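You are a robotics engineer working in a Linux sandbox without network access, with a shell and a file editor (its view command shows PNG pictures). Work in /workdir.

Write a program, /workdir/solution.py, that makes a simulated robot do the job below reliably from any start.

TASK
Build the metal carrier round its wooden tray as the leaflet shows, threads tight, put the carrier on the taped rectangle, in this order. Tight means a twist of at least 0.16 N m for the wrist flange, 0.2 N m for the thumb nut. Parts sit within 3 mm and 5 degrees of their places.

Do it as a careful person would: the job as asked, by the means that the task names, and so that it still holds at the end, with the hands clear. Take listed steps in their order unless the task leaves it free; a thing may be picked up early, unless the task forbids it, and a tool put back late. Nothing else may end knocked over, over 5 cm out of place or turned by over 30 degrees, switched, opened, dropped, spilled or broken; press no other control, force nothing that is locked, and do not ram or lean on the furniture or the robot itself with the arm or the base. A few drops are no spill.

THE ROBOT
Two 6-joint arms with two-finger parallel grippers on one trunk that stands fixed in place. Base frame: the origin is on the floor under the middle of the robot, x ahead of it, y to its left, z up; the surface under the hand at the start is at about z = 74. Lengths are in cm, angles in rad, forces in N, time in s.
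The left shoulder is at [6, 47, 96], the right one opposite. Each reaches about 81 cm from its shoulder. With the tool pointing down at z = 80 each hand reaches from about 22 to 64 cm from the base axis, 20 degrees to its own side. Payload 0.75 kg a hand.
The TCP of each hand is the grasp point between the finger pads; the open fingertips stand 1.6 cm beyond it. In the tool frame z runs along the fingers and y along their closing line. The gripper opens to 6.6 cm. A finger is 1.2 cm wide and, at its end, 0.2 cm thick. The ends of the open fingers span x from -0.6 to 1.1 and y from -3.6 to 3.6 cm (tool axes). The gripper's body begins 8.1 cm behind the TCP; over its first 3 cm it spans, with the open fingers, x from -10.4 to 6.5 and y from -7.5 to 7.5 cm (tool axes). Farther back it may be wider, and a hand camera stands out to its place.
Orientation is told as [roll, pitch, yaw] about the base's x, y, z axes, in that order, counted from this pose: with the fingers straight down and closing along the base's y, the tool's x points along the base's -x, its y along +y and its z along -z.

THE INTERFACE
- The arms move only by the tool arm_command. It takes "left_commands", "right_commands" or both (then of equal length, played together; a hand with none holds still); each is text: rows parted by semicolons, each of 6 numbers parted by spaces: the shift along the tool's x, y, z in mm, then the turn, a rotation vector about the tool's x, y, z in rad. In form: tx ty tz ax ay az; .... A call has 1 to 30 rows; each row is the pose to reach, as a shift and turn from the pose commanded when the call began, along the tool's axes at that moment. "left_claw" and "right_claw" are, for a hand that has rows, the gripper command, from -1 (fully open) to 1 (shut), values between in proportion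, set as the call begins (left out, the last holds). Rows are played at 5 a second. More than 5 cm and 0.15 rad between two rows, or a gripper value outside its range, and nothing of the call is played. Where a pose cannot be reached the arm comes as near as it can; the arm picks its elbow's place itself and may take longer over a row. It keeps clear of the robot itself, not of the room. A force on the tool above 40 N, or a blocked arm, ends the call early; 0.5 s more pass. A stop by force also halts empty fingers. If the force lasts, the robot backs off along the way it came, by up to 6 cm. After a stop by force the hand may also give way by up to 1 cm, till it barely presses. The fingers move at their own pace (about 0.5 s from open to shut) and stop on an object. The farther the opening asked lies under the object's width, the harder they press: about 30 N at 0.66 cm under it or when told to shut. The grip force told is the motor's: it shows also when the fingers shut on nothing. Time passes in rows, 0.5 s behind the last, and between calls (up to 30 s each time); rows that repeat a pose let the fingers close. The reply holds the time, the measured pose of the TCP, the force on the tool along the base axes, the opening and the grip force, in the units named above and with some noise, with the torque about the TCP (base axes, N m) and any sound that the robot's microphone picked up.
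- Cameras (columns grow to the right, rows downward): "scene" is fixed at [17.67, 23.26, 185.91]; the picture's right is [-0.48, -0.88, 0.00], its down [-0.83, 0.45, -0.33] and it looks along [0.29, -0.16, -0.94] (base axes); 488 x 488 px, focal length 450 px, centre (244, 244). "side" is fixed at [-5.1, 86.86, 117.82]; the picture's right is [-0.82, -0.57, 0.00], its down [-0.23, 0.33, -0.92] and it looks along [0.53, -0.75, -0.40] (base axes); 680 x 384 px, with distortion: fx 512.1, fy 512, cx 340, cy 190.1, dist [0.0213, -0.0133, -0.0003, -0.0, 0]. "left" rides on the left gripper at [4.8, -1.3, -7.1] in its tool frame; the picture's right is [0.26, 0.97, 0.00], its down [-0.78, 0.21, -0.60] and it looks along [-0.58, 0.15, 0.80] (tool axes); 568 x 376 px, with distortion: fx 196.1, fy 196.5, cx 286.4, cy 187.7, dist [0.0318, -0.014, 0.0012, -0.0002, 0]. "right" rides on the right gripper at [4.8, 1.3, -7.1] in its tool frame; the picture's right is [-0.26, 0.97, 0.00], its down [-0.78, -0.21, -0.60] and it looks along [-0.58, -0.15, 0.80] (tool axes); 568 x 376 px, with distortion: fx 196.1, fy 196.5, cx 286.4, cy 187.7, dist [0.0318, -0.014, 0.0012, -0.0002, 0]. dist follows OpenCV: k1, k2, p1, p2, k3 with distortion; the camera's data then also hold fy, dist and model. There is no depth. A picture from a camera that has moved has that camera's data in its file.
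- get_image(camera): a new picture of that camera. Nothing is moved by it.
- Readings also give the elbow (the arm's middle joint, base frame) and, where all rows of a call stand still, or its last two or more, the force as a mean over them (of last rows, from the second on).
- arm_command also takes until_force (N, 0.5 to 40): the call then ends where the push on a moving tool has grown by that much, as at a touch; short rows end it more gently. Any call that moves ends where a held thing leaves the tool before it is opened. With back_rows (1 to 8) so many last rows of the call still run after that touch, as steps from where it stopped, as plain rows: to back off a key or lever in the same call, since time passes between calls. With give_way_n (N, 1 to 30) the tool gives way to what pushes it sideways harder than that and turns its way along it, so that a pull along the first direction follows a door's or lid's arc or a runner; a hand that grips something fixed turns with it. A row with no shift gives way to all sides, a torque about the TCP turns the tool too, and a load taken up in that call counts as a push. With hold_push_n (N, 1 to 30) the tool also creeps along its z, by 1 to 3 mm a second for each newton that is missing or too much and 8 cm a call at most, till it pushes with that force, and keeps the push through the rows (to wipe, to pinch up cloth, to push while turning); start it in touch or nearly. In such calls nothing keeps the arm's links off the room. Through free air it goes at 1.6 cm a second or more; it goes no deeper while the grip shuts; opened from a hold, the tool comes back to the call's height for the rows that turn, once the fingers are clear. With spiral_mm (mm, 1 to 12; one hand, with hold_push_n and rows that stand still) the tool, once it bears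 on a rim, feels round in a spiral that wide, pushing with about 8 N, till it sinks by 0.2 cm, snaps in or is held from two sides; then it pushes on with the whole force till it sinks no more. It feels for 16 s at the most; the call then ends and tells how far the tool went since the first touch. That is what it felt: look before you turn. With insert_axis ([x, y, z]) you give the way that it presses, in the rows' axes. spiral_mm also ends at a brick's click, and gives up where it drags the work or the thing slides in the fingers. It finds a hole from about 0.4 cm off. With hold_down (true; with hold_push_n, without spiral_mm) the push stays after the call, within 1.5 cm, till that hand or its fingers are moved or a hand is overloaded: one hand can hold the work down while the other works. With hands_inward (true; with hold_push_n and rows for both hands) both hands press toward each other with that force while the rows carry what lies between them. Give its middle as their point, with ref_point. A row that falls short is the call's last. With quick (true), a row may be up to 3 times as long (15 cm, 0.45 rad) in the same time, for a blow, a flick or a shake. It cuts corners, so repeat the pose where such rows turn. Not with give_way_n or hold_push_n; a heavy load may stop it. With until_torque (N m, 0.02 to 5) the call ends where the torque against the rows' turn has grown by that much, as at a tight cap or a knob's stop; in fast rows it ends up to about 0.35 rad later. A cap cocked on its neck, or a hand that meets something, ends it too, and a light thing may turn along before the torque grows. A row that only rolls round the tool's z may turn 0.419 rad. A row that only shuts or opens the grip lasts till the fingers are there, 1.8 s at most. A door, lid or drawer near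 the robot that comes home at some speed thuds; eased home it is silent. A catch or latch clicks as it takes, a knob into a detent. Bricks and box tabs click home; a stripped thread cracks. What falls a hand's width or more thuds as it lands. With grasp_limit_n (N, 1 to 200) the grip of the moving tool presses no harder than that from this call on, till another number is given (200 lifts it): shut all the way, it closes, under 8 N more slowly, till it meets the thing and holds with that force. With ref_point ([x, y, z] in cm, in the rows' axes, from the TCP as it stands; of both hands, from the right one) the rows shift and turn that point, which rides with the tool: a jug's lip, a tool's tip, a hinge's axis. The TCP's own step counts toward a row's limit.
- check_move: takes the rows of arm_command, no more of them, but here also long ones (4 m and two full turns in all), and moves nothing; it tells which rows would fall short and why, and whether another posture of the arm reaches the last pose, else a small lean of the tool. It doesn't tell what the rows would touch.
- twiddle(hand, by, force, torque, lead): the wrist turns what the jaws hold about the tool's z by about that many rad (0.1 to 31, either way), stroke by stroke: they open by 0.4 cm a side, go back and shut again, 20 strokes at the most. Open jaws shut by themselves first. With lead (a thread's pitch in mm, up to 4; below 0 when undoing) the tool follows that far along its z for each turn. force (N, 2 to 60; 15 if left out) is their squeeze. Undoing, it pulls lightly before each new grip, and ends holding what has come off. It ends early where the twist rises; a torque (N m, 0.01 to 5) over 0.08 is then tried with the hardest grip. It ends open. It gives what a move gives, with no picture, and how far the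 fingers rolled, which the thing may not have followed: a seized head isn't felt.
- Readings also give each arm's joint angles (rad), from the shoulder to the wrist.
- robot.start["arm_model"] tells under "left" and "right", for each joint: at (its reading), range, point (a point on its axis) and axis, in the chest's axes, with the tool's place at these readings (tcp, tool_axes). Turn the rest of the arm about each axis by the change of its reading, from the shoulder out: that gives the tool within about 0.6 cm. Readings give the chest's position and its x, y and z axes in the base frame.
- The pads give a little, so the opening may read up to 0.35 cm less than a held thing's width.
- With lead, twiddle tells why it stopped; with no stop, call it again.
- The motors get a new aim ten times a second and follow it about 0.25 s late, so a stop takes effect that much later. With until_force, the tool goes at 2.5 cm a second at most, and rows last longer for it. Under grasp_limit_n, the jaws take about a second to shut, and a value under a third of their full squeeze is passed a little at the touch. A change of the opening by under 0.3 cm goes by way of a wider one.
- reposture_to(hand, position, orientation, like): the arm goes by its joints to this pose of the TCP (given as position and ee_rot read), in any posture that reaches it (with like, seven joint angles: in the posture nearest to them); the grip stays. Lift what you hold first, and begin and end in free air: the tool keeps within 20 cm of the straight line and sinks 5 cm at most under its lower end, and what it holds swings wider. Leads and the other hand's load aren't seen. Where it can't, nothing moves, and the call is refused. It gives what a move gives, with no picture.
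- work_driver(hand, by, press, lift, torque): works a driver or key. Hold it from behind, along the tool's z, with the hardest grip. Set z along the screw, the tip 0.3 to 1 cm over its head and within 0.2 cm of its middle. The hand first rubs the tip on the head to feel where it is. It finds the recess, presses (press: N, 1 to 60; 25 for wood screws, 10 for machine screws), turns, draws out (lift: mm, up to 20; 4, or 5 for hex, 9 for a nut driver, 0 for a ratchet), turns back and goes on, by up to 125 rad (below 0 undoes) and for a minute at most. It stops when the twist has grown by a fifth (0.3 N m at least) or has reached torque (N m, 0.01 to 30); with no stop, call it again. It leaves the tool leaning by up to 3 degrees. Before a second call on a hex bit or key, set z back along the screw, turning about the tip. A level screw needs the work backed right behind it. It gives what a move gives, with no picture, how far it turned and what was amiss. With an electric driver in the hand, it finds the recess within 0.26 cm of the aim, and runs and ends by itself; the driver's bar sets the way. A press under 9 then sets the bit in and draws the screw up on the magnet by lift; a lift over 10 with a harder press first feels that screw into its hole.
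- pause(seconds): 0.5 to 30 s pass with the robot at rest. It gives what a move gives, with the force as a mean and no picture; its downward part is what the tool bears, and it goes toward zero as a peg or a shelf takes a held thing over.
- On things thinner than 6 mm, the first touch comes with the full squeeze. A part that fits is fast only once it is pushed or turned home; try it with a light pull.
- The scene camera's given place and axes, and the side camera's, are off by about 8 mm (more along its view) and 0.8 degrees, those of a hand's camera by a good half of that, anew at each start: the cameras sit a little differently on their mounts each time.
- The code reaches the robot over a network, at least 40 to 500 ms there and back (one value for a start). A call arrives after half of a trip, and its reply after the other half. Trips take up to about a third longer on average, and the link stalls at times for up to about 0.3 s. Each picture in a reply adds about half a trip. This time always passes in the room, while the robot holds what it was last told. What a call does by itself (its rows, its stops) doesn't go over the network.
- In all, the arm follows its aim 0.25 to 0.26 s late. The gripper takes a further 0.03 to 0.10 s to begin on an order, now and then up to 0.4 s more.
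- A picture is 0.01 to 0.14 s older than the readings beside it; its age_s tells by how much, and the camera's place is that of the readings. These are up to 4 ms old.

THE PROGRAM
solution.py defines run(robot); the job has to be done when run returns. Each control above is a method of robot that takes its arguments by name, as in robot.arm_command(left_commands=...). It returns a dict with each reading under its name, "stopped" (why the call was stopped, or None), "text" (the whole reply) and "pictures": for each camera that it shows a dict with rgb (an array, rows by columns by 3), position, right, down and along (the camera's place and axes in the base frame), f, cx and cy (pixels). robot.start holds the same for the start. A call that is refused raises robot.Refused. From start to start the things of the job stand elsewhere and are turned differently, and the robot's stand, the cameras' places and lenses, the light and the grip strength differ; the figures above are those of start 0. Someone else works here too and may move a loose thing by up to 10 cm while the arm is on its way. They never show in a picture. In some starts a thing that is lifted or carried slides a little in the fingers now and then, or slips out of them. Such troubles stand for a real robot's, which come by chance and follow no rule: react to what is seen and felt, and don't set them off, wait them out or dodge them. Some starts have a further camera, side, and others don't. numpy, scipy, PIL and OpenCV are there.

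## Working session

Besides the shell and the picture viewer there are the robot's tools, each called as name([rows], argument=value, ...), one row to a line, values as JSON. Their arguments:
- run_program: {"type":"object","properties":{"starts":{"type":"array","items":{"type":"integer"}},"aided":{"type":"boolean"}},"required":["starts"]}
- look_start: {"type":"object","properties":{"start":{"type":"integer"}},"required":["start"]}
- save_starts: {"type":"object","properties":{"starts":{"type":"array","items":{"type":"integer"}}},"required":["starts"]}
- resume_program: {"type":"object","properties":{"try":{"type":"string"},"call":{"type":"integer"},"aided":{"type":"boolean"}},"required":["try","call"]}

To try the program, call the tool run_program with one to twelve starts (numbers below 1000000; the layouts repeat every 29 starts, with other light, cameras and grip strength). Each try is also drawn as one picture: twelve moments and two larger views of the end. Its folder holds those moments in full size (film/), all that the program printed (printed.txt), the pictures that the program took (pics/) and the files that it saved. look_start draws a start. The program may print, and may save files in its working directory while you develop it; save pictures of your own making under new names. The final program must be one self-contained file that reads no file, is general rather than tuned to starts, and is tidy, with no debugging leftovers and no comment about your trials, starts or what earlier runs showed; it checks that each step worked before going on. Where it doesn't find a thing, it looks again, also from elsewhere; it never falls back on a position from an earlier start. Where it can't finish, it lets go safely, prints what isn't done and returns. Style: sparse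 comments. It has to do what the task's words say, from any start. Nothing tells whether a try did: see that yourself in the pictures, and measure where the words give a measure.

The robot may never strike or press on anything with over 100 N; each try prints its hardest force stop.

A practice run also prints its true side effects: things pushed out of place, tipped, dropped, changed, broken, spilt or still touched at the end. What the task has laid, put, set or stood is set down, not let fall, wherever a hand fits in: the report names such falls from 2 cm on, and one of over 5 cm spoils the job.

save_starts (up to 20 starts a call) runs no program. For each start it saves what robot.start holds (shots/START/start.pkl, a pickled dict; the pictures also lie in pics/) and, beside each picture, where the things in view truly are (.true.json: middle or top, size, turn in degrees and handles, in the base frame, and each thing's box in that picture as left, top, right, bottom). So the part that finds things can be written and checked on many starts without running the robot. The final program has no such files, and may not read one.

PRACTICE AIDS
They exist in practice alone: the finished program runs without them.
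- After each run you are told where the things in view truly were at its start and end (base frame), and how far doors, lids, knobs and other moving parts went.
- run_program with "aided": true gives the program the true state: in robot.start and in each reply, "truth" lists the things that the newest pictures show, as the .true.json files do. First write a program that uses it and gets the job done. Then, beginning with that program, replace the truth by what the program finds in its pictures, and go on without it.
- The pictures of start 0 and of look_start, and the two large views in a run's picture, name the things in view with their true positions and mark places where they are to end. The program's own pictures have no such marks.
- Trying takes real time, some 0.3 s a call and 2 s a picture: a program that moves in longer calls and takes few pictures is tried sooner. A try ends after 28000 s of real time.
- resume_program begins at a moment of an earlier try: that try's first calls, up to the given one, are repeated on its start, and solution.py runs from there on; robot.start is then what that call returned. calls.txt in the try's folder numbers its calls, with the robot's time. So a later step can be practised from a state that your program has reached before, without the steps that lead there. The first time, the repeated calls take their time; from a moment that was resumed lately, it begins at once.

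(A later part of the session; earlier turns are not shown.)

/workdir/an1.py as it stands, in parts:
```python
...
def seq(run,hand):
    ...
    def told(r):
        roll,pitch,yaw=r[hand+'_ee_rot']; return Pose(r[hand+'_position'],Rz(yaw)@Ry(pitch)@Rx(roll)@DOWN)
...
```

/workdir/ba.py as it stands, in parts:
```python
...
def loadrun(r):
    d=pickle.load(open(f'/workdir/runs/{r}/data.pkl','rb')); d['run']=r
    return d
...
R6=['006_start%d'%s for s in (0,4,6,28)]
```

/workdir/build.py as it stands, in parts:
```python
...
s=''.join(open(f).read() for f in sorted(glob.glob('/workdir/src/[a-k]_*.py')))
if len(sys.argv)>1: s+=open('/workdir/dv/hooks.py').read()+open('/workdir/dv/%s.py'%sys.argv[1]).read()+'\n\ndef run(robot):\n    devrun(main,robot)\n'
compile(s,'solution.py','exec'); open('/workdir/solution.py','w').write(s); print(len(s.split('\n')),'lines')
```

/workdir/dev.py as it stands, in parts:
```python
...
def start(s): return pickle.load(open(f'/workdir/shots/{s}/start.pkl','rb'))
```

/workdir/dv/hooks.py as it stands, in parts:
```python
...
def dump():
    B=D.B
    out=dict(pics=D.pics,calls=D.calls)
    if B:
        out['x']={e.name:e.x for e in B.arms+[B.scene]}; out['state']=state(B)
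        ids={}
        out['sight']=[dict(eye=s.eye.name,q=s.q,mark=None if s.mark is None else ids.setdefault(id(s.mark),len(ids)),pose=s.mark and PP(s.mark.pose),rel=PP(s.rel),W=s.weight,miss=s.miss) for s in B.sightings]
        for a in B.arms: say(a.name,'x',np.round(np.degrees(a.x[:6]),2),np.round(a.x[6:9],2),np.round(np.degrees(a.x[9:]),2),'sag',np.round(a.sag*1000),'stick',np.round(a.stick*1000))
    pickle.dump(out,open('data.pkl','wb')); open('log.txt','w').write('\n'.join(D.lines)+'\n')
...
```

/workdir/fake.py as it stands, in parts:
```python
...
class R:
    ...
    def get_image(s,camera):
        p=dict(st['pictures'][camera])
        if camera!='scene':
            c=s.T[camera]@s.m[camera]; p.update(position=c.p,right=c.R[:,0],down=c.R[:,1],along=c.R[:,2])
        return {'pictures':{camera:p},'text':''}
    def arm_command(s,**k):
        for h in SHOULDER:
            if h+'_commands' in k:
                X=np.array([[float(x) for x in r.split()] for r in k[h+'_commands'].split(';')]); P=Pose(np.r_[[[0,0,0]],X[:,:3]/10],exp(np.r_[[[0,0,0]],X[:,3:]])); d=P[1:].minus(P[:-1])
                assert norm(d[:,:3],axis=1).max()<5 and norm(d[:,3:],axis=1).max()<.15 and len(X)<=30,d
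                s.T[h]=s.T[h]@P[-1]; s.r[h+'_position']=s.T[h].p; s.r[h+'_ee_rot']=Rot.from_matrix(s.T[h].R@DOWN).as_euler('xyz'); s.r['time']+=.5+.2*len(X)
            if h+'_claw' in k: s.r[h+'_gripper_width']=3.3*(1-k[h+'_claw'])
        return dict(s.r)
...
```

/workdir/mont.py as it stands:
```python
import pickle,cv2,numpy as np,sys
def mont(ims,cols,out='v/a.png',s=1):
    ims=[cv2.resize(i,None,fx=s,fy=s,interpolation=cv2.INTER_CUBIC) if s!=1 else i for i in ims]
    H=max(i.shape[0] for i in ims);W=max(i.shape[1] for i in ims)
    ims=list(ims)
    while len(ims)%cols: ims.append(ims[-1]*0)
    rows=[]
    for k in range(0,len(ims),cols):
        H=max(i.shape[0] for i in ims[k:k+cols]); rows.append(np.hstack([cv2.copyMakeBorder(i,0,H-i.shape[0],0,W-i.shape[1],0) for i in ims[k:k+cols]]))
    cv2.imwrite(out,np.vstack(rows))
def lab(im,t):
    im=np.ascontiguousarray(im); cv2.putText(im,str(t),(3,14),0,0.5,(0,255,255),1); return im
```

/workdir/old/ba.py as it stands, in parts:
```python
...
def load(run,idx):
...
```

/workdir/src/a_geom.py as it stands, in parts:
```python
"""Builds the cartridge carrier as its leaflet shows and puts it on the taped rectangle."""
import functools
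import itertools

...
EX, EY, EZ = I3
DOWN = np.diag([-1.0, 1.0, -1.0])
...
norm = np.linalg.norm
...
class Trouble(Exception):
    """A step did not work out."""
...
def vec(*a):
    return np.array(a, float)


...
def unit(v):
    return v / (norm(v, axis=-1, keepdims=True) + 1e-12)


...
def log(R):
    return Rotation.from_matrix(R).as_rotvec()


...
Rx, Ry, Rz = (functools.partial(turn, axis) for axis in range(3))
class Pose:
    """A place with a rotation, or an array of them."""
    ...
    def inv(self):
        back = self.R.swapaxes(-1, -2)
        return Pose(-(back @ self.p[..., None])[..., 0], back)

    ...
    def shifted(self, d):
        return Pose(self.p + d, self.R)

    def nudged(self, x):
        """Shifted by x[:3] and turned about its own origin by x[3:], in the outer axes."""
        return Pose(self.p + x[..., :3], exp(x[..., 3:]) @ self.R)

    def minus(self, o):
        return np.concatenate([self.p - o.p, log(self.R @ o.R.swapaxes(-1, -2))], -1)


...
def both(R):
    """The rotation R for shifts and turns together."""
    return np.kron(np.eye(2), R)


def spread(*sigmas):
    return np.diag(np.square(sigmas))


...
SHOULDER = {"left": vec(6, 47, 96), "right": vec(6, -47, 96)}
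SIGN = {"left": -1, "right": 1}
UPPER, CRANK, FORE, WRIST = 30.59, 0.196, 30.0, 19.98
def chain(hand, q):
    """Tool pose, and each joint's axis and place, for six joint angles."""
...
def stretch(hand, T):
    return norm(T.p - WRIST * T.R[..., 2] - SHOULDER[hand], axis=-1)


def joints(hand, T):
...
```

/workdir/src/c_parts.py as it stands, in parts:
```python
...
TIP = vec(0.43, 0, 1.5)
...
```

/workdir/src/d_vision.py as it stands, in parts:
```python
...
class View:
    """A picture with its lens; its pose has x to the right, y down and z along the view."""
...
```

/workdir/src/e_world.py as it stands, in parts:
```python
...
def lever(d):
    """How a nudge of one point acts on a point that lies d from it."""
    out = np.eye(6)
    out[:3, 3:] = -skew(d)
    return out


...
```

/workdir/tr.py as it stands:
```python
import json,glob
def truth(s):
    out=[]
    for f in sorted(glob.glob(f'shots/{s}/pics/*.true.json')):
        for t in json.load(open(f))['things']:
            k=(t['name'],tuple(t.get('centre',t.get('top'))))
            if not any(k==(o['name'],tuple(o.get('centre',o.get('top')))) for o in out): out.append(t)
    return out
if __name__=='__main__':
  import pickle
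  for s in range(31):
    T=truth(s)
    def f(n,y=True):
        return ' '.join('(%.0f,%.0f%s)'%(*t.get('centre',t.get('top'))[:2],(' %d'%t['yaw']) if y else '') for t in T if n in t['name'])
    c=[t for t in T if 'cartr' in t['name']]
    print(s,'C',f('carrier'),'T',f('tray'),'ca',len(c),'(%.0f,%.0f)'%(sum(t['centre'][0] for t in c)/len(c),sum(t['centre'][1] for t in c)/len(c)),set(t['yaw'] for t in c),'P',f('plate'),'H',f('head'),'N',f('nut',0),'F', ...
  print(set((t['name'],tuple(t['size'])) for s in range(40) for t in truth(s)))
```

View /workdir/start0/pics/000_scene.png

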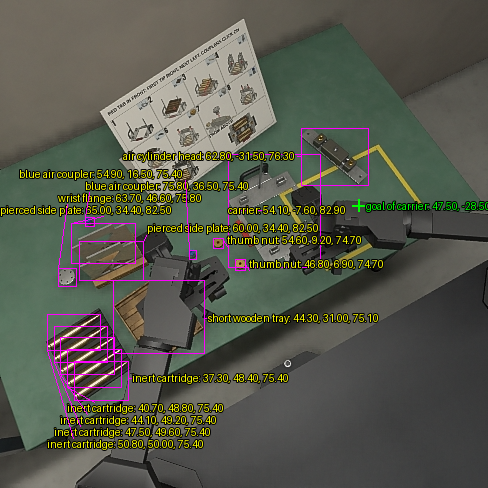

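View /workdir/v/a.png

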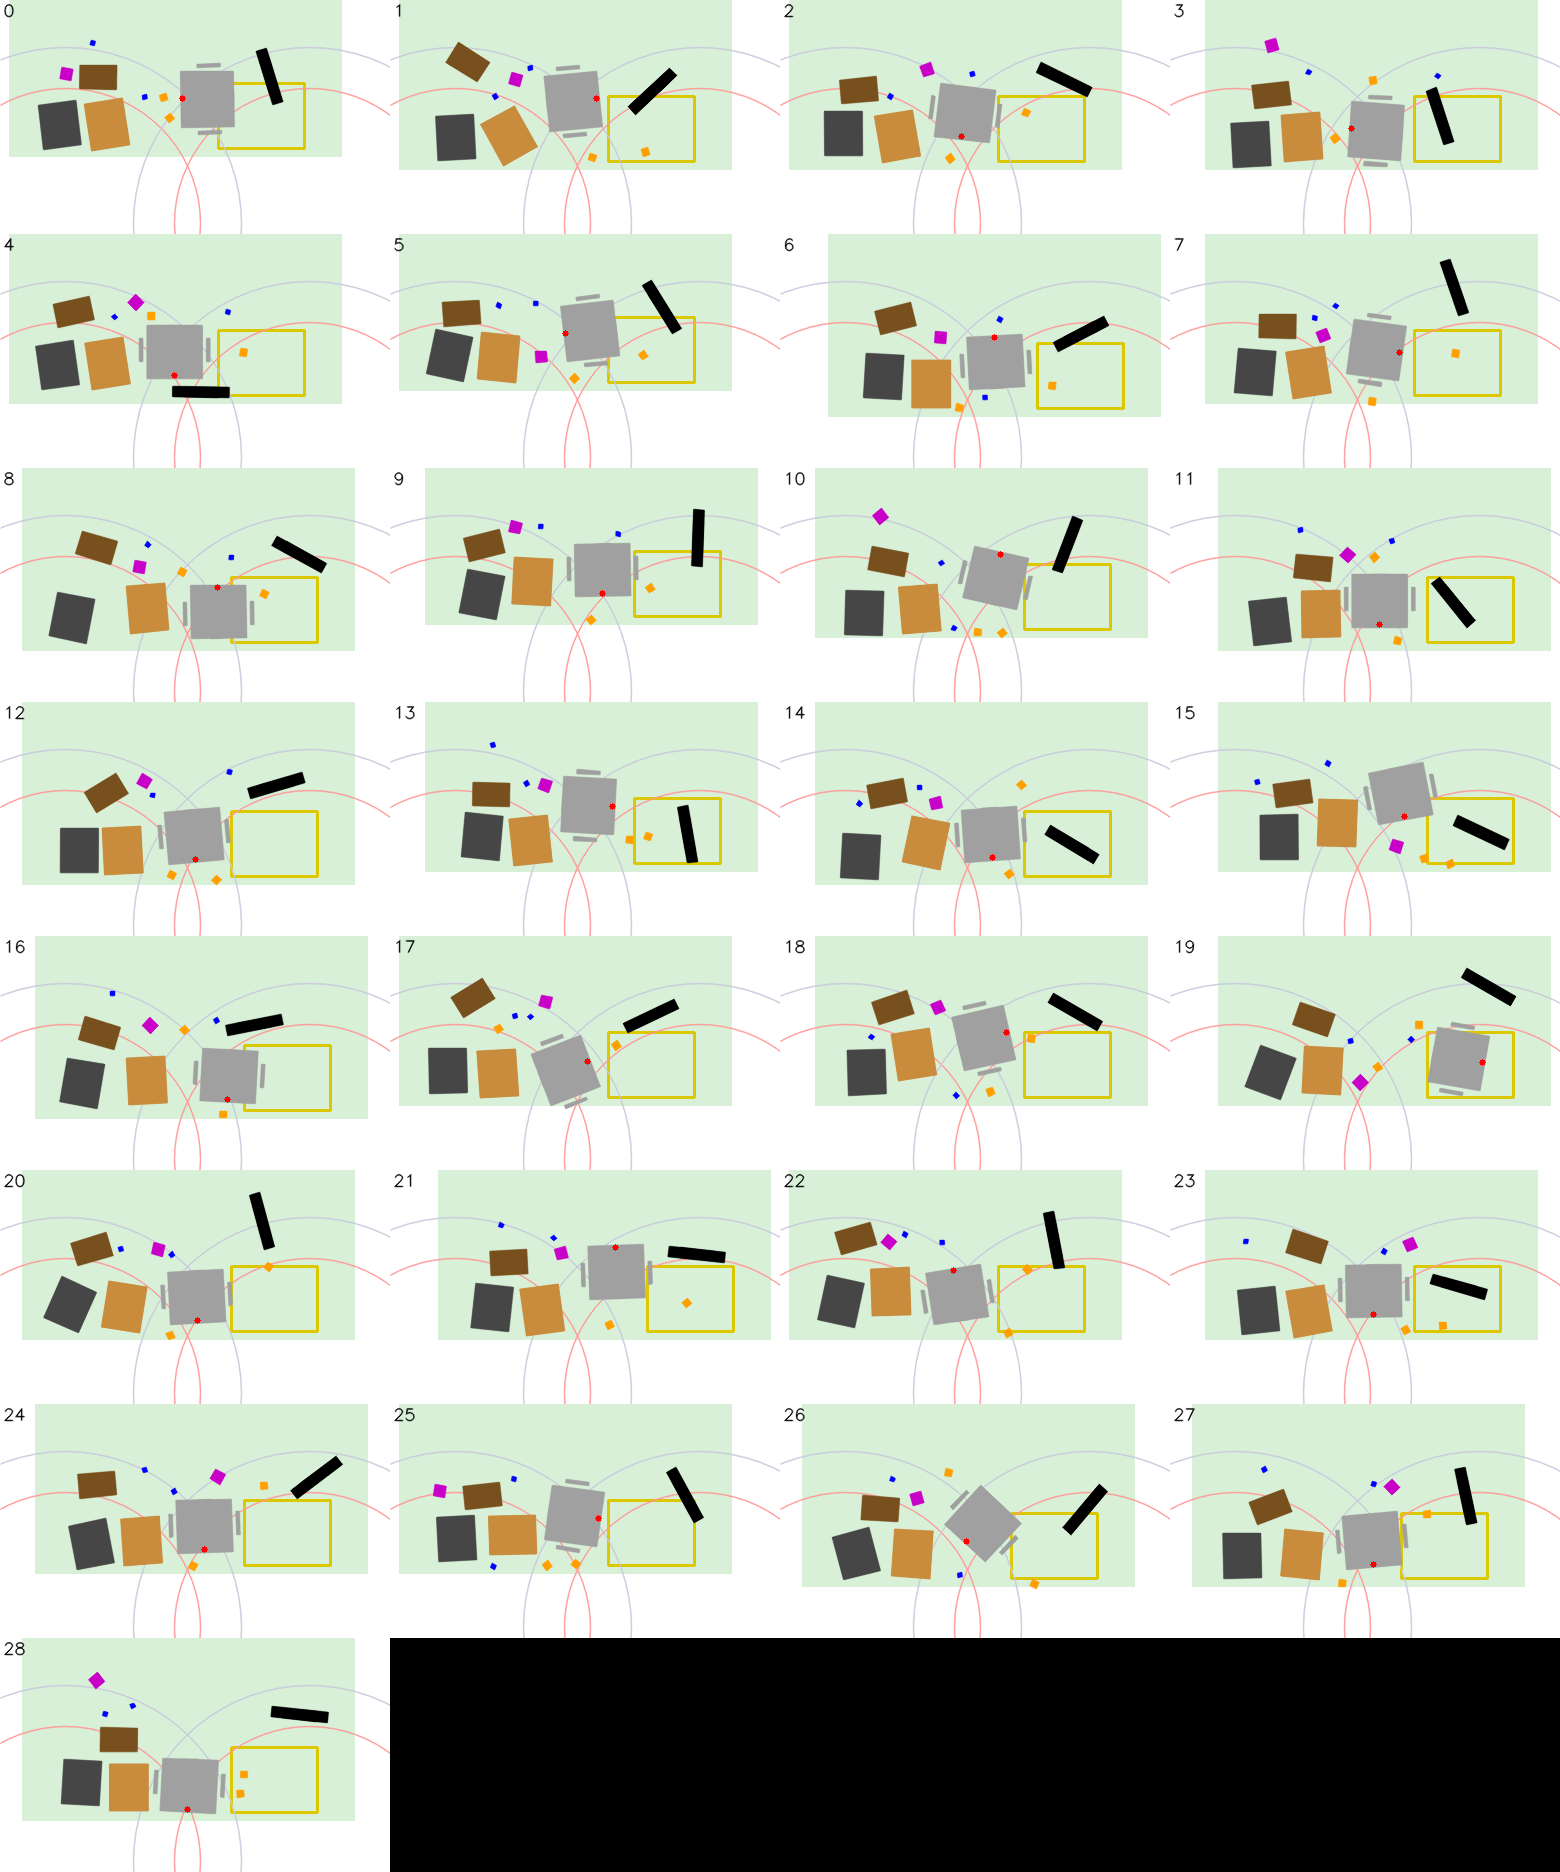

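```bash
cd /workdir && python tr.py | head -30; cat runs/007_start7/printed.txt; tail -5 runs/007_start8/log.txt; tail -5 runs/007_start27/log.txt
```

```text
0 C (54,-8 -179) T (44,31 -81) ca 5 (44,49) {9.0} P (60,34 -1) (65,34 -1) H (63,-32 17) N (47,7) (55,9) F (64,47) B (76,36) (55,16) R (48,-28 -90) [74.0]
1 C (53,2 6) T (40,26 119) ca 5 (39,47) {6.0} P (66,44 -32) (70,41 -32) H (57,-29 133) N (32,-6) (34,-26) F (62,24) B (66,18) (55,32) R (42,-28 -90) [74.0]
2 C (49,1 -97) T (40,27 -80) ca 5 (41,48) {3.0} P (55,42 5) (60,42 5) H (62,-37 64) N (31,7) (49,-22) F (65,16) B (55,30) (64,-2) R (42,-28 -90) [74.0]
3 C (42,-7 176) T (40,21 -86) ca 5 (37,41) {6.0} P (53,33 7) (58,33 7) H (48,-32 18) N (39,9) (61,-6) F (75,33) B (64,19) (63,-31) R (42,-38 -90) [74.0]
4 C (47,5 -90) T (42,31 -81) ca 5 (42,50) {10.0} P (60,43 12) (65,44 12) H (31,-5 89) N (61,14) (47,-22) F (66,20) B (60,28) (62,-16) R (42,-28 -90) [74.0]
5 C (55,-5 -173) T (45,30 -95) ca 5 (45,49) {-9.0} P (59,44 4) (64,45 4) H (64,-32 32) N (37,1) (46,-25) F (45,14) B (65,30) (65,16) R (48,-28 -90) [74.0]
6 C (43,-11 93) T (34,14 -90) ca 5 (38,32) {-1.0} P (57,27 14) (62,28 14) H (54,-44 117) N (25,3) (34,-32) F (52,10) B (59,-12) (29,-7) R (38,-44 -90) [74.0]
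7 C (48,-7 -8) T (39,19 -81) ca 5 (39,39) {-2.0} P (54,31 -1) (59,31 -1) H (72,-37 19) N (28,-6) (46,-38) F (53,13) B (60,16) (64,8) R (42,-38 -90) [74.0]
8 C (37,-12 91) T (38,15 -85) ca 5 (35,44) {-8.0} P (59,36 -17) (64,34 -17) H (59,-43 61) N (52,2) (44,-30) F (54,18) B (58,-17) (63,15) R (38,-34 -90) [74.0]
9 C (53,-10 -89) T (49,17 -93) ca 5 (44,37) {-8.0} P (60,35 14) (65,36 14) H (65,-46 -2) N (34,-5) (46,-28) F (69,24) B (70,14) (67,-16) R (48,-38 -90) [74.0]
10 C (50,-11 77) T (38,18 -85) ca 5 (36,40) {1.0} P (54,31 -10) (59,30 -10) H (63,-38 159) N (29,-4) (29,-13) F (74,34) B (31,5) (56,10) R (42,-38 -90) [74.0]
11 C (41,-8 -90) T (36,14 -89) ca 5 (33,34) {9.0} P (51,17 -6) (56,17 -6) H (41,-37 39) N (26,-15) (58,-6) F (59,4) B (64,-13) (68,22) R (38,-44 -90) [74.0]
12 C (41,-2 -85) T (35,25 -87) ca 5 (35,42) {2.0} P (55,30 31) (59,33 31) H (60,-34 -74) N (26,6) (24,-11) F (62,17) B (56,14) (65,-16) R (38,-34 -90) [74.0]
13 C (52,-4 -3) T (39,18 -84) ca 5 (40,37) {-2.0} P (54,33 -1) (59,33 -1) H (41,-42 10) N (39,-20) (40,-27) F (60,12) B (61,20) (76,33) R (42,-38 -90) [74.0]
14 C (41,-9 -86) T (38,16 -102) ca 5 (33,41) {0.0} P (55,31 10) (60,31 10) H (38,-40 -121) N (26,-16) (60,-21) F (53,12) B (53,42) (59,18) R (38,-38 -90) [74.0]
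15 C (57,-17 -79) T (46,8 -92) ca 5 (40,30) {3.0} P (55,25 8) (60,25 8) H (42,-48 65) N (32,-26) (30,-36) F (37,-15) B (69,11) (61,39) R (42,-44 -90) [74.0]
16 C (38,-16 -93) T (37,16 -87) ca 5 (36,41) {-7.0} P (52,35 -16) (57,33 -16) H (58,-26 -79) N (24,-14) (56,1) F (58,14) B (70,29) (60,-11) R (38,-38 -90) [74.0]
17 C (40,5 21) T (39,31 -86) ca 5 (40,50) {4.0} P (66,39 32) (70,42 32) H (61,-28 -64) N (57,30) (50,-15) F (67,12) B (61,18) (61,24) R (42,-28 -90) [74.0]
18 C (53,-6 13) T (47,21 -81) ca 5 (40,39) {4.0} P (62,28 18) (67,30 18) H (63,-41 -120) N (32,-9) (53,-24) F (65,11) B (53,37) (31,4) R (42,-38 -90) [74.0]
19 C (45,-39 -10) T (40,14 -93) ca 5 (40,34) {-18.0} P (58,18 -19) (62,16 -19) H (73,-50 60) N (42,-8) (58,-24) F (36,-1) B (52,-21) (52,3) R (42,-44 -90) [74.0]
20 C (43,-4 -87) T (40,24 -99) ca 5 (40,45) {-21.0} P (59,36 17) (64,38 17) H (72,-29 15) N (28,7) (55,-31) F (62,11) B (62,26) (60,6) R (42,-34 -90) [74.0]
21 C (53,-15 92) T (38,14 -82) ca 5 (39,33) {-3.0} P (54,26 3) (59,27 3) H (60,-46 -96) N (41,-42) (33,-12) F (60,6) B (71,29) (66,9) R (42,-44 -90) [74.0]
22 C (44,4 99) T (45,30 -88) ca 5 (42,49) {-10.0} P (63,42 16) (68,44 16) H (65,-33 11) N (30,-16) (54,-23) F (64,30) B (64,10) (67,24) R (42,-28 -90) [74.0]
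23 C (46,-6 -89) T (38,19 -80) ca 5 (38,38) {9.0} P (60,20 -18) (65,19 -18) H (47,-39 -106) N (31,-18) (32,-33) F (64,-20) B (61,-10) (65,43) R (42,-38 -90) [74.0]
24 C (45,-6 -88) T (40,18 -86) ca 5 (38,37) {14.0} P (59,35 5) (64,35 5) H (64,-50 127) N (30,-2) (61,-29) F (64,-12) B (67,16) (58,5) R (42,-38 -90) [74.0]
25 C (49,1 -8) T (42,25 2) ca 5 (40,47) {5.0} P (54,36 6) (59,37 6) H (57,-41 29) N (30,12) (31,1) F (59,53) B (63,24) (30,32) R (42,-28 -90) [74.0]
26 C (46,-6 -133) T (35,21 -94) ca 5 (35,43) {18.0} P (50,34 -4) (54,33 -4) H (52,-45 140) N (66,7) (23,-26) F (56,20) B (63,29) (26,3) R (38,-34 -90) [74.0]
27 C (40,-6 -85) T (34,21 -95) ca 5 (34,44) {4.0} P (50,33 21) (55,34 21) H (57,-42 12) N (23,6) (50,-27) F (60,-13) B (62,-6) (67,36) R (38,-34 -90) [74.0]
28 C (35,-1 -93) T (35,23 -90) ca 5 (36,41) {-1.0} P (50,26 -1) (56,26 -1) H (63,-43 84) N (40,-22) (32,-20) F (76,35) B (63,32) (66,21) R (38,-34 -90) [74.0]
29 C (54,-8 -179) T (44,31 -81) ca 5 (44,49) {9.0} P (60,34 -1) (65,34 -1) H (63,-32 17) N (47,7) (55,9) F (64,47) B (76,36) (55,17) R (48,-28 -90) [74.0]
[169 279s p50] real 306 cpu 19
[150 271s p43] left True w 2.87 f 0.1 pose (33.64 44.84 75.29 y-100.4 t0.5) truth ([34.3, 44.5, 75.4], -9.0, 91)
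[150 271s p43] plate None inf
[150 271s p43] real 299 cpu 21
[150 271s p43] left x [ 0.09 -0.19  0.22 -1.65  1.22 -0.23] [-0.16  0.3  -0.21] [-0.13  0.06  0.18] sag [  1.  -3.  -1. -31.  -2.  19.] stick [ 3. 20.  7.  5.  4.  7.]
[150 271s p43] right x [ 1.52  0.04 -0.02 -1.51 -0.95 -1.46] [-0.44 -0.23  0.85] [ 0.25 -0.02  0.09] sag [  2.  -6.  -5. -15.  -3.  11.] stick [ 2. 18.  5.  4.  6.  5.]
[178 286s p50]    fit pic 49 left plate sh0.87 ti1.00 pa0.57 off1.3 d [ 0.08 -0.41  0.02] [ 0.1 -0.1 -0.2]
[178 286s p50] left True w 1.96 f 0.1 pose (50.26 31.99 75.07 y21.0 t0.2) truth ([50.3, 32.2, 82.5], 21.0, 0)
[178 286s p50] real 320 cpu 19
[178 286s p50] left x [-0.09 -0.27 -0.17  0.15  0.07 -0.62] [-0.14 -0.14 -0.  ] [-0.01 -0.25 -0.21] sag [  1. -11.   1. -18.  -2.  11.] stick [ 4. 19.  7.  8.  3.  7.]
[178 286s p50] right x [ 0.05  0.34 -0.28 -1.04  0.77 -1.73] [-0.44  0.01  0.79] [ 0.65 -0.04 -0.4 ] sag [ 3. -3. -3. -6.  0.  2.] stick [ 2. 16.  6.  7.  7.  8.]
```

```bash
cd /workdir && cat an2.py an3.py; python - <<'E'
from dev import *
import pickle,glob
rows=[]
for f in sorted(glob.glob('runs/00[67]*/data.pkl')):
    d=pickle.load(open(f,'rb'))
    for k,a,r in d['calls']:
        if k=='arm_command':
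            for h in SHOULDER:
                if h+'_commands' in a:
                    T=Pose(r[h+'_position'],Rotation.from_euler('xyz',r[h+'_ee_rot']).as_matrix()@DOWN)
                    rows.append((stretch(h,T),norm(r[h+'_force']),r['stopped'] is not None))
                    if r['stopped']: print(f,r['stopped'],rows[-1])
rows=np.array(rows)
for a in range(30,60,2):
    m=(rows[:,0]>=a)&(rows[:,0]<a+2)
    if m.any(): print(a,m.sum(),np.round(np.percentile(rows[m,1],[50,90,100]),1))
E
```

```text
from an1 import *
from scipy.optimize import least_squares
RUNS=R6+['007_start%d'%s for s in (7,8,12,27)]
allr=[]
for run in RUNS:
  for hand in SHOULDER:
    S=[c for c in seq(run,hand) if len(c['rows'])]
    st=start(int(run.split('start')[1])); p0=vec(*st[hand+'_position'])
    if run[:3]=='007' and hand=='right': S=S[:8]
    A=np.array([c['a1'] for c in S]); Q=np.array([c['q1'] for c in S]); M=Q-np.array([c['q0'] for c in S])
    last=np.array([c['rows'][-1]-np.r_[[c['a0']],c['rows']][max(0,len(c['rows'])-3)] for c in S])
    ok=(np.abs(M)>.008)&(np.sign(M)==np.sign(last))&(np.abs(last)>.004); ok[np.array([abs(c['f'][2])>15 for c in S])]=False
    T=chain(hand,A)[0]
    def res(x,full=False):
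        E=Pose(p0+x[:3],exp(x[3:6]))@Pose(-p0); r=joints(hand,E@T)-Q-np.sign(M)*x[6:12]; r[:,1]-=x[12]; r[:,2]-=x[13]
        return r if full else np.r_[r[ok]*1000,x[:3]/.5,x[3:6]/.02,x[12:]/.01]
    f=least_squares(res,np.r_[np.zeros(6),Arm.STICK,0,0],loss='soft_l1',f_scale=3); r=res(f.x,True)
    print(run,hand[0],len(S),'E',np.round(f.x[:3],2),np.round(f.x[3:6]*1000),'rot0',np.round(np.array(st[hand+'_ee_rot'])*1000),'stick',np.round(f.x[6:12]*1000,1),'sag',np.round(f.x[12:]*1000,1),'sd',np.round([1000*r[ok[:,j],j].std() for j in range(6)],1))
    for i,c in enumerate(S): allr.append((hand,Q[i],r[i],ok[i],M[i],len(c['rows']),last[i]))
pickle.dump(allr,open('v/res.pkl','wb'))
X=[]
for hand,q,r,ok,M,n,last in allr:
    if ok.all():
        a=chain(hand,q+r)[0]; b=chain(hand,q)[0]; d=a.minus(b); az=Rz(SIGN[hand]*q[0]); X.append(np.r_[d[:3]@az*10,d[3:]@az*1000,r*1000])
X=np.array(X); print(len(X)); print('cart sd',X.std(0)); print(np.round(np.corrcoef(X[:,:6].T),1)); print(np.round(np.corrcoef(X[:,6:].T),1))
from an1 import *
from scipy.optimize import least_squares
RUNS=R6+['007_start%d'%s for s in (7,8,12,27)]
Dt=[]
for run in RUNS:
  for hand in SHOULDER:
    S=[c for c in seq(run,hand) if len(c['rows'])]
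    st=start(int(run.split('start')[1])); p0=vec(*st[hand+'_position'])
    if run[:3]=='007' and hand=='right': continue
    A=np.array([c['a1'] for c in S]); Q=np.array([c['q1'] for c in S]); M=Q-np.array([c['q0'] for c in S])
    last=np.array([c['rows'][-1]-np.r_[[c['a0']],c['rows']][max(0,len(c['rows'])-3)] for c in S])
    vel=np.array([c['rows'][-1]-np.r_[[c['a0']],c['rows']][-2] for c in S])
    ok=(np.abs(M)>.005)&(np.sign(M)==np.sign(last))&(np.abs(last)>.004); ok[np.array([abs(c['f'][2])>15 for c in S])]=False
    t,ax,pt=chain(hand,Q); az=Rz(SIGN[hand]*Q[:,0])[:,:,0]
    rad=lambda p:np.sum((p-SHOULDER[hand])*az,1)
    Dt.append(dict(hand=hand,p0=p0,T=chain(hand,A)[0],Q=Q,s=np.sign(M),ok=ok,re=rad(pt[:,2]),rw=rad(pt[:,3]),rt=rad(t.p),vel=vel,M=M,last=last,q0=joints(hand,Pose(p0,(lambda r:Rz(r[2])@Ry(r[1])@Rx(r[0])@DOWN)(st[hand+'_ee_rot'])))))
def res(x,full=False):
    out=[]
    for k,d in enumerate(Dt):
        e=x[24+6*k:30+6*k]; E=Pose(d['p0']+e[:3],exp(e[3:]))@Pose(-d['p0']); r=(joints(d['hand'],E@d['T'])-d['Q'])*1000
        s=d['s']; g2=(x[6]*d['re']+d['rw']+x[7]*(d['rt']-d['rw']))/40; g3=(d['rw']-d['re']+x[8]*(d['rt']-d['rw']))/25; g5=(d['rt']-d['rw'])/10
        r-=s*x[:6]+x[18]*d['vel']*1000
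        r[:,1]-=x[9]*g2+x[10]*g2*s[:,1]+x[15]; r[:,2]-=x[11]*g3+x[12]*g3*s[:,2]+x[16]; r[:,4]-=x[13]*g5+x[14]*np.abs(g5)*s[:,4]
        out.append(r if full else np.r_[r[d['ok']],e[:3]/1,e[3:]/.03])
    return out if full else np.r_[np.concatenate(out),x[15:17]/5,x[6:9]]
x0=np.r_[2.6,8,5,3,4,3,.5,.3,.3,-20,8,-6,2,0,0,np.zeros(9),np.zeros(6*len(Dt))]
f=least_squares(res,x0,loss='soft_l1',f_scale=4,x_scale='jac'); x=f.x
print('stick',x[:6],'g2',x[6:8],'g3',x[8],'q2',x[9:11],x[15],'q3',x[11:13],x[16],'q5',x[13:15],'vel',x[18])
R=res(x,True)
for k,(d,r) in enumerate(zip(Dt,R)):
    e=x[24+6*k:30+6*k]; E=Pose(d['p0']+e[:3],exp(e[3:]))@Pose(-d['p0']); a0=joints(d['hand'],E@chain(d['hand'],d['q0'])[0])
    o=d['ok']; s=d['s']
    print(d['hand'][0],'sd',np.round([r[o[:,j],j].std() for j in range(6)],1),'dstick',np.round([(r*s)[o[:,j],j].mean() for j in range(6)],1),'dsag2 %.1f'%r[o[:,1],1].mean(),'aim0-q0',np.round((a0-d['q0'])*1000))
r=np.vstack(R); o=np.vstack([d['ok'] for d in Dt]); s=np.vstack([d['s'] for d in Dt]); M=np.vstack([d['M'] for d in Dt])
for lo,hi in ((.005,.012),(.012,.03),(.03,.1),(.1,.3),(.3,9)):
    m=o&(np.abs(M)>lo)&(np.abs(M)<hi); print(lo,[ '%.1f+-%.1f(%d)'%((r*s)[m[:,j],j].mean(),r[m[:,j],j].std(),m[:,j].sum()) for j in range(6)])
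30 7 [10.8 13.2 14.9]
32 12 [ 9.2 11.1 11.9]
34 31 [ 8.9 12.1 15.4]
36 16 [11.2 13.1 15. ]
38 70 [ 9.3 11.9 16.1]
40 67 [ 8.3 13.3 15.5]
42 68 [ 8.1 13.8 16.7]
44 53 [10.1 14.9 16.5]
46 62 [ 8.6 15.2 16.3]
48 93 [ 9.9 15.8 17.4]
50 126 [ 9.5 17.2 25.1]
52 77 [11.5 18.7 23.8]
54 8 [20.3 22.  23.2]
56 11 [ 9.6 23.4 25.1]
58 8 [18.6 26.8 27.4]
```

```bash
cd /workdir && cat an1.py | head -30; cat > an4.py <<'E'
from an1 import *
RUNS=R6+['007_start%d'%s for s in (7,8,12,27)]
def lead(hand,q):
    tool,_,pts=chain(hand,q); out=Rz(SIGN[hand]*q[...,0])[...,0]
    e,w,t=(np.sum((p-SHOULDER[hand])*out,-1) for p in (pts[...,2,:],pts[...,3,:],tool.p))
    up,fore,hd=(0.635*e+0.633*w+0.367*t)/40,(1.3*w-e-0.3*t)/25,(t-w)/10
    o=0*up
    return np.stack([o,0.6-16*up,-3-2.6*fore,o,-1.6*hd,o],-1)/1000,np.stack([o+2.4,8.7+7*up,4.5+2.3*fore,o+3,o+4,o+2.8],-1)/1000
def test(sd0=(.15,.004),sg=(.001,.003,.002,.001,.0015,.001),sk=(.0005,.002,.001,.001,.001,.001),pn=(.005,.0002,.0002,.0001),nz=(.07,.0025,.001),gain=1):
  out=[]
  for run in RUNS:
    for hand in SHOULDER:
      S=[c for c in seq(run,hand) if len(c['rows'])]
      if run[:3]=='007' and hand=='right': continue
      st=start(int(run.split('start')[1])); r=st[hand+'_ee_rot']; T0=Pose(st[hand+'_position'],Rz(r[2])@Ry(r[1])@Rx(r[0])@DOWN); q0=joints(hand,T0)
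      E=chain(hand,q0+vec(0,-.015,-.005,0,0,0))[0]@T0.inv; pa=T0.p
      C=spread(*[sd0[0]]*3,*[sd0[1]]*3,*sg,*sk); th=np.zeros(12)
      for n,c in enumerate(S):
        aim=E@chain(hand,c['a1'])[0]; L=np.eye(18); L[:6,:6]=lever(aim.p-pa); pa=aim.p
        C=L@C@L.T+spread(*[pn[0]]*3,*[pn[1]]*3,*[pn[2]]*6,*[pn[3]]*6)
        M=c['q1']-c['q0']; last=c['rows'][-1]-np.r_[[c['a0']],c['rows']][max(0,len(c['rows'])-3)]
        ok=(np.abs(M)>.004)&(np.sign(M)==np.sign(last))&(np.abs(last)>.002)
        if abs(c['f'][2])>19 or not ok.any(): continue
        q=joints(hand,aim); tool,ax,pts=chain(hand,q); Ji=np.linalg.inv(np.c_[np.cross(ax,tool.p-pts),ax].T)
        sag,stick=lead(hand,c['q1']); way=np.sign(M)
        miss=(q-sag-th[:6]-way*(stick+th[6:])-c['q1'])
        H=np.c_[-Ji,np.eye(6),np.diag(way)][ok]; N=(Ji@spread(*[nz[0]]*3,*[nz[1]]*3)@Ji.T+nz[2]**2*np.eye(6))[np.ix_(ok,ok)]
        Sx=H@C@H.T+N; K=C@H.T@np.linalg.inv(Sx); d=gain*K@miss[ok]; C=C-K@H@C
        if ok.all(): out.append(np.r_[n,Rz(SIGN[hand]*q[0]).T@np.linalg.solve(Ji,miss)[:3]*10,miss*1000])
        E=aim.nudged(d[:6])@chain(hand,c['a1'])[0].inv; th+=d[6:]
  o=np.array(out); return len(o),np.sqrt((o[o[:,0]>6,1:]**2).mean(0))
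print('none',test(gain=0)); print(test())
for k in (dict(pn=(.02,.0005,.0002,.0001)),dict(pn=(.0,.0,.0,.0)),dict(pn=(.005,.0002,.0006,.0001)),dict(pn=(.005,.0002,.0002,.0004)),dict(sd0=(.3,.01)),dict(nz=(.07,.0025,.002))): print(k,test(**k))
E
python an4.py
```

```text
from ba import *
def seq(run,hand):
    d=loadrun(run); out=[]; aim=None; s=int(run.split('start')[1]); st=start(s)
    def told(r):
        roll,pitch,yaw=r[hand+'_ee_rot']; return Pose(r[hand+'_position'],Rz(yaw)@Ry(pitch)@Rx(roll)@DOWN)
    aim=told(st); q=joints(hand,aim)
    for n,(k,a,r) in enumerate(d['calls']):
        if k=='get_image': continue
        q1=joints(hand,told(r)); rows=None
        if hand+'_commands' in a:
            X=np.array([[float(x) for x in row.split()] for row in a[hand+'_commands'].split(';')]); P=aim@Pose(X[:,:3]/10,exp(X[:,3:])); rows=joints(hand,P); a0=joints(hand,aim); aim=P[-1]
            out.append(dict(n=n+1,q0=q,q1=q1,a0=a0,a1=rows[-1],rows=rows,t=r['time'],raw=np.array(r[hand+'_joint angles']),f=r[hand+'_force'],claw=a.get(hand+'_claw')))
        elif k=='pause': out.append(dict(n=n+1,q0=q,q1=q1,a0=joints(hand,aim),a1=joints(hand,aim),rows=np.zeros((0,6)),t=r['time'],raw=None,f=r[hand+'_force'],claw=None))
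        q=q1
    return out
if __name__=='__main__':
    for c in seq(sys.argv[1],sys.argv[2]):
        if int(sys.argv[3])<=c['n']<=int(sys.argv[4]):
            f=lambda v:' '.join('%6.1f'%x for x in v*1000)
            print('%3d r%2d aim-q0 %s | moved %s | aim-q1 %s'%(c['n'],len(c['rows']),f(c['a1']-c['q0']),f(c['q1']-c['q0']),f(c['a1']-c['q1'])),np.round(c['f']))
none (178, array([0.938, 0.824, 1.6  , 2.316, 3.554, 4.85 , 4.772, 4.536, 5.451]))
(178, array([0.797, 0.812, 0.841, 2.102, 2.852, 4.668, 4.57 , 4.171, 5.114]))
{'pn': (0.02, 0.0005, 0.0002, 0.0001)} (178, array([0.843, 0.823, 0.866, 2.162, 3.019, 4.898, 4.686, 4.313, 5.309]))
{'pn': (0.0, 0.0, 0.0, 0.0)} (178, array([0.786, 0.813, 0.819, 2.106, 2.819, 4.567, 4.53 , 4.168, 5.041]))
{'pn': (0.005, 0.0002, 0.0006, 0.0001)} (178, array([0.836, 0.85 , 0.875, 2.207, 2.943, 4.73 , 4.628, 4.234, 5.166]))
{'pn': (0.005, 0.0002, 0.0002, 0.0004)} (178, array([0.807, 0.838, 0.86 , 2.113, 2.851, 4.675, 4.555, 4.191, 5.104]))
{'sd0': (0.3, 0.01)} (178, array([0.799, 0.816, 0.847, 2.103, 2.859, 4.665, 4.591, 4.173, 5.131]))
{'nz': (0.07, 0.0025, 0.002)} (178, array([0.798, 0.809, 0.825, 2.101, 2.815, 4.703, 4.572, 4.196, 5.12 ]))
```

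```bash
cd /workdir && sed -i '$d' an4.py && sed -i '$d' an4.py && cat >> an4.py <<'E'
Z=(1e-6,)*6
for k in (dict(pn=(.02,.0005,0,0)),dict(pn=(.01,.0002,0,0)),dict(pn=(.003,.0001,0,0))): print(k,test(sg=Z,sk=Z,**k))
print(test(sg=Z,pn=(.005,.0001,0,0)))
E
python an4.py
```

```text
{'pn': (0.02, 0.0005, 0, 0)} (178, array([0.926, 0.808, 0.981, 2.122, 3.022, 4.978, 4.714, 4.346, 5.331]))
{'pn': (0.01, 0.0002, 0, 0)} (178, array([0.893, 0.797, 0.937, 2.077, 2.851, 4.778, 4.57 , 4.208, 5.166]))
{'pn': (0.003, 0.0001, 0, 0)} (178, array([0.879, 0.787, 0.918, 2.056, 2.764, 4.647, 4.533, 4.164, 5.093]))
(178, array([0.806, 0.803, 0.807, 2.067, 2.834, 4.601, 4.552, 4.163, 5.072]))
```

```bash
cd /workdir && mkdir -p old/src3 && cp src/[a-k]_*.py old/src3/ && mv src/base0.py src/ex_lib.py src/explore1.py src/explore2.py src/kin0.py old/ && cat > src/f_arm.py <<'E'


# ---------------------------------------------------------------- the arms

LOW = vec(-1.7, -1.2, 0.55, -1.6, 0.14, -2.93)
HIGH = vec(1.9, 1.15, 2.7, 1.6, 1.95, 2.93)
OPEN = 6.6


class Arm(Eye):
    """An arm with its hand camera; x[:6] are the errors of its joint readings."""
    DOUBT = vec(0.012, 0.012, 0.015, 0.05, 0.05, 0.08, 0.4, 0.45, 0.45, 0.006, 0.006, 0.006)

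    def __init__(self, robot, name):
        self.robot, self.name = robot, name
        self.read(robot.start)
        self.stick, self.unsure = np.zeros(6), spread(*[0] * 6, 0.0005, 0.002, *[0.001] * 4)
        self.guess_aim(chain(name, self.q + self.lead(self.q, 0))[0], 0.15)
        picture = robot.start["pictures"].get(name) or robot.get_image(camera=name)["pictures"][name]
        super().__init__(name, self.told.inv @ View(picture).told)

    def read(self, reply):
        roll, pitch, yaw = reply[self.name + "_ee_rot"]
        self.told = Pose(reply[self.name + "_position"], Rz(yaw) @ Ry(pitch) @ Rx(roll) @ DOWN)
        self.q, self.width = joints(self.name, self.told), reply[self.name + "_gripper_width"]
        self.reply = reply

    def angles_of(self, view):
        self.q = joints(self.name, view.told @ self.mount.inv)
        return self.q

    def camera(self, q):
        tool, axes, points = chain(self.name, q + self.x[:6])
        cam = tool @ self.mount.nudged(self.x[6:])
        return cam, np.c_[np.c_[np.cross(axes, cam.p - points), axes].T, both(tool.R)]

    @property
    def angles(self):
        return self.q + self.x[:6]

    @property
    def pose(self):
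        return chain(self.name, self.angles)[0]

    def strain(self, T):
        """How awkward these tool poses are for the arm; infinite where it cannot take them."""
        q = joints(self.name, T) - self.x[:6]
        reach = stretch(self.name, T)
        reach = np.maximum(reach, np.sqrt(UPPER ** 2 + FORE ** 2 + 2 * UPPER * FORE * np.cos(q[..., 2] - CRANK)))
        cost = (np.maximum(reach - 52, 0) / 4) ** 2 + 2 * np.maximum(reach - 57, 0) ** 2 + 0.5 * q[..., 3] ** 2
        cost += (np.maximum(0.6 - q[..., 4], 0) / 0.35) ** 2 + (np.maximum(np.abs(q[..., 5]) - 2.4, 0) / 0.6) ** 2
        return np.where(np.all((q > LOW) & (q < HIGH), -1) & (reach < 59.3), cost, np.inf)

    def lead(self, q, way):
        """By how much the aims must lead the joints, against weight and friction, to move them that way."""
        tool, _, points = chain(self.name, q)
        out = Rz(SIGN[self.name] * q[..., 0])[..., :1]
        levers = (np.stack([points[..., 2, :], points[..., 3, :], tool.p], -2) - SHOULDER[self.name]) @ out
        loads = levers[..., 0] @ np.array([(0, 0.016, -0.04, 0, 0, 0), (0, 0.016, 0.052, 0, -0.1, 0),
                                           (0, 0.009, -0.012, 0, 0.1, 0)])
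        sag = vec(0, 0.6, -3, 0, 0, 0) - vec(0, 16, 2.6, 0, 1.6, 0) * loads
        stick = vec(2.4, 8.7, 4.5, 3, 4, 2.8) + vec(0, 7, 2.3, 0, 0, 0) * loads
        return (sag + way * stick) / 1000 + way * self.stick

    def guess_aim(self, aim, doubt):
        """The readings do not tell the pose last commanded, so it is estimated along with the friction."""
        self.aim = aim
        self.unsure[:6], self.unsure[:, :6] = 0, 0
        self.unsure[:6, :6] = spread(*[doubt] * 3, *[doubt / 40] * 3)

    def learn(self, way):
        q = joints(self.name, self.aim)
        tool, axes, points = chain(self.name, q)
        back = np.linalg.inv(np.c_[np.cross(axes, tool.p - points), axes].T)
        H, moved = np.c_[-back, np.diag(way)], way != 0
        S = (H @ self.unsure @ H.T + back @ spread(*[0.07] * 3, *[0.0025] * 3) @ back.T + 2e-6 * np.eye(6))[moved][:, moved]
        miss = (q - self.lead(self.q, way) - self.q)[moved]
        surprise = miss @ np.linalg.solve(S, miss)
        if surprise > 30:
            self.unsure[:6, :6] += spread(*[0.05] * 3, *[0.001] * 3)
        gain = self.unsure @ H[moved].T @ np.linalg.inv(S) / max(1, surprise / 30)
        step = gain @ miss
        self.aim, self.stick = self.aim.nudged(step[:6]), self.stick + step[6:]
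        self.unsure = self.unsure - gain @ H[moved] @ self.unsure + spread(*[0.005] * 3, *[1e-4] * 3, *[1e-5] * 6)

    def play(self, aims, opening=None, **options):
        """Sends aims, as the motors read them; tells whether all of them were played."""
        if opening is not None:
            options[self.name + "_claw"] = float(np.clip(1 - 2 * opening / OPEN, -1, 1))
        for i in range(0, len(aims.p), 30):
            rel, end = self.aim.inv @ aims[i:i + 30], aims[i:i + 30][-1]
            rows = ";".join(" ".join(f"{v:.5f}" for v in row) for row in np.c_[10 * rel.p, log(rel.R)])
            self.read(self.robot.arm_command(**{self.name + "_commands": rows}, **options))
            if "now the measured" in self.reply["text"]:
                self.guess_aim(self.told, 0.1)
                return False
            if self.reply["stopped"] or "out of reach" in self.reply["text"]:
                self.guess_aim(self.told, 0.5)
                return False
            carry = np.eye(12)
            carry[:6, :6] = lever(end.p - self.aim.p)
            self.aim, self.unsure = end, carry @ self.unsure @ carry.T
        return True

    def follow(self, legs, step=3.2, free=True, **options):
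        """Goes along runs of joint angles; free says that the tool meets nothing on the way."""
        rows, last = [], joints(self.name, self.aim)
        for leg in legs:
            way = np.diff(leg, axis=0)
            way = np.sign(way) * (np.abs(way) * len(way) > 0.0008)
            q = leg[1:] - self.x[:6]
            aims = np.r_[[last], q + self.lead(q, way)]
            aims[:, 2] = np.maximum(aims[:, 2], 0.5)
            T = chain(self.name, aims)[0]
            d = T[1:].minus(T[:-1])
            pace = np.max([norm(d[:, :3], axis=1) / step, norm(d[:, 3:], axis=1) / min(0.135, 0.07 * step),
                           np.abs(np.diff(aims[:, :3], axis=0)).max(1) / min(0.1, 0.035 * step)], 0)
            s = np.r_[0, np.cumsum(pace + 1e-9)]
            n = int(s[-1]) + 1
            marks = np.linspace(0, s[-1], n + 1)[1:]
            if n > 2:
                marks = np.interp(np.r_[np.arange(0.5, n), n], np.arange(n + 1), np.r_[0, marks])
            rows += [[np.interp(m, s, column) for column in aims.T] for m in marks]
            last = aims[-1]
        before = self.angles
        done = self.play(chain(self.name, np.array(rows + rows[-1:]))[0], **options)
        if done and free:
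            far = np.abs(leg[-1] - leg[-8:][0]) > 0.004
            self.learn(way[-1] * far * ((self.angles - before) * way[-1] > 0.003 if len(legs) == 1 else 1))
        return done

    def straight(self, goal, start=None):
        start = start or self.pose
        d = goal.minus(start)
        count = 2 + int(norm(d[:3]) / 0.4 + norm(d[3:]) / 0.03)
        return joints(self.name, start.nudged(np.linspace(0, 1, count)[:, None] * d))

    def line(self, goal, step=1.5, **options):
        if stretch(self.name, goal) > 60:
            raise Trouble(f"the {self.name} arm does not reach far enough")
        return self.follow([self.straight(goal)], step, **options)

    def rise(self, height, step=0.8):
        """Goes straight up, and inward as far as the arm's length demands."""
        goal = self.pose.shifted(height * EZ)
        while stretch(self.name, goal) > 59.5:
            goal = goal.shifted(0.1 * unit((SHOULDER[self.name] - goal.p) * (1, 1, 0)))
        return self.line(goal, step, free=False)

    def settle(self, goal, points=(TIP,), within=0.07, height=0.15, tries=5):
        """Corrects the pose till the given points of the tool are where the goal has them."""
        target = joints(self.name, goal)
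        for i in range(tries + 1):
            miss = self.pose(points) - goal(points)
            if norm(miss[:, :2], axis=1).max() < within and np.abs(miss[:, 2]).max() < height:
                return True
            if i < tries:
                error = target - self.angles
                self.follow([np.array([self.angles, self.angles + error * (np.abs(error) > 0.0009)])], 1.5)
        return False

    def rest(self, rows=2, opening=None, **options):
        """Lets each joint rest in the middle of its friction."""
        aim = chain(self.name, self.q + self.lead(self.q, 0))[0]
        d = aim.minus(self.aim)
        n = 1 + int(norm(d[:3]) / 3 + norm(d[3:]) / 0.1)
        return self.play(self.aim.nudged(np.minimum(np.arange(1, n + rows) / n, 1)[:, None] * d), opening, **options)

    def jaws(self, opening, rows=3, **options):
        return self.rest(rows, opening, **options)

    def twiddle(self, **options):
        self.read(self.robot.twiddle(hand=self.name, **options))
        self.guess_aim(self.told, 0.5)
        return self.reply["text"]
E
python - <<'E'
import re
s=open('/workdir/src/a_geom.py').read()
s=s.replace("import functools\n","import copy\nimport functools\n")
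open('/workdir/src/a_geom.py','w').write(s)
s=open('/workdir/dv/hooks.py').read()
s=s.replace("'sag',np.round(a.sag*1000),'stick',np.round(a.stick*1000))","'stick',np.round(a.stick*1000,1))")
open('/workdir/dv/hooks.py','w').write(s)
E
python - <<'E'
import os; os.chdir('/workdir')
from ba import *
d=loadrun('004_start6') if 0 else pickle.load(open('runs/004_start6/data.pkl','rb'))
print(d.keys() if isinstance(d,dict) else type(d))
print([k for k in d['pics'][0]] if isinstance(d,dict) else '')
E
ls v/*.png start0/pics; ls runs/004_start6
```

```text
dict_keys(['log', 'pics'])
['position', 'right', 'down', 'along', 'f', 'cx', 'cy', 'fy', 'dist', 'model', 'age_s', 'rgb', 'tag', 'cam', 'truth', 'read']
v/a.png
v/b.png
v/carrier.png
v/coupler.png
v/flange.png
v/head.png
v/m0.png
v/m1.png
v/m2.png
v/nut.png
v/pad.png
v/plate.png
v/rack.png
v/tray.png

start0/pics:
000_left.json
000_left.png
000_right.json
000_right.png
000_scene.json
000_scene.png
000_side.json
000_side.png
calls.txt
data.pkl
film
film.png
pics
printed.txt
solution.py
```

```bash
cd /workdir && python - <<'E'
from dev import *
d=pickle.load(open('runs/004_start6/data.pkl','rb'))
def im(i):
    r=d['pics'][i]['rgb']; return (cv2.imdecode(r,1) if r.ndim<3 else r)[:,:,::-1]
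mont([lab(im(i).copy(),i) for i in (11,13,15,19,34,36)],2,s=1.5)
E
```

```text
(no output)
```

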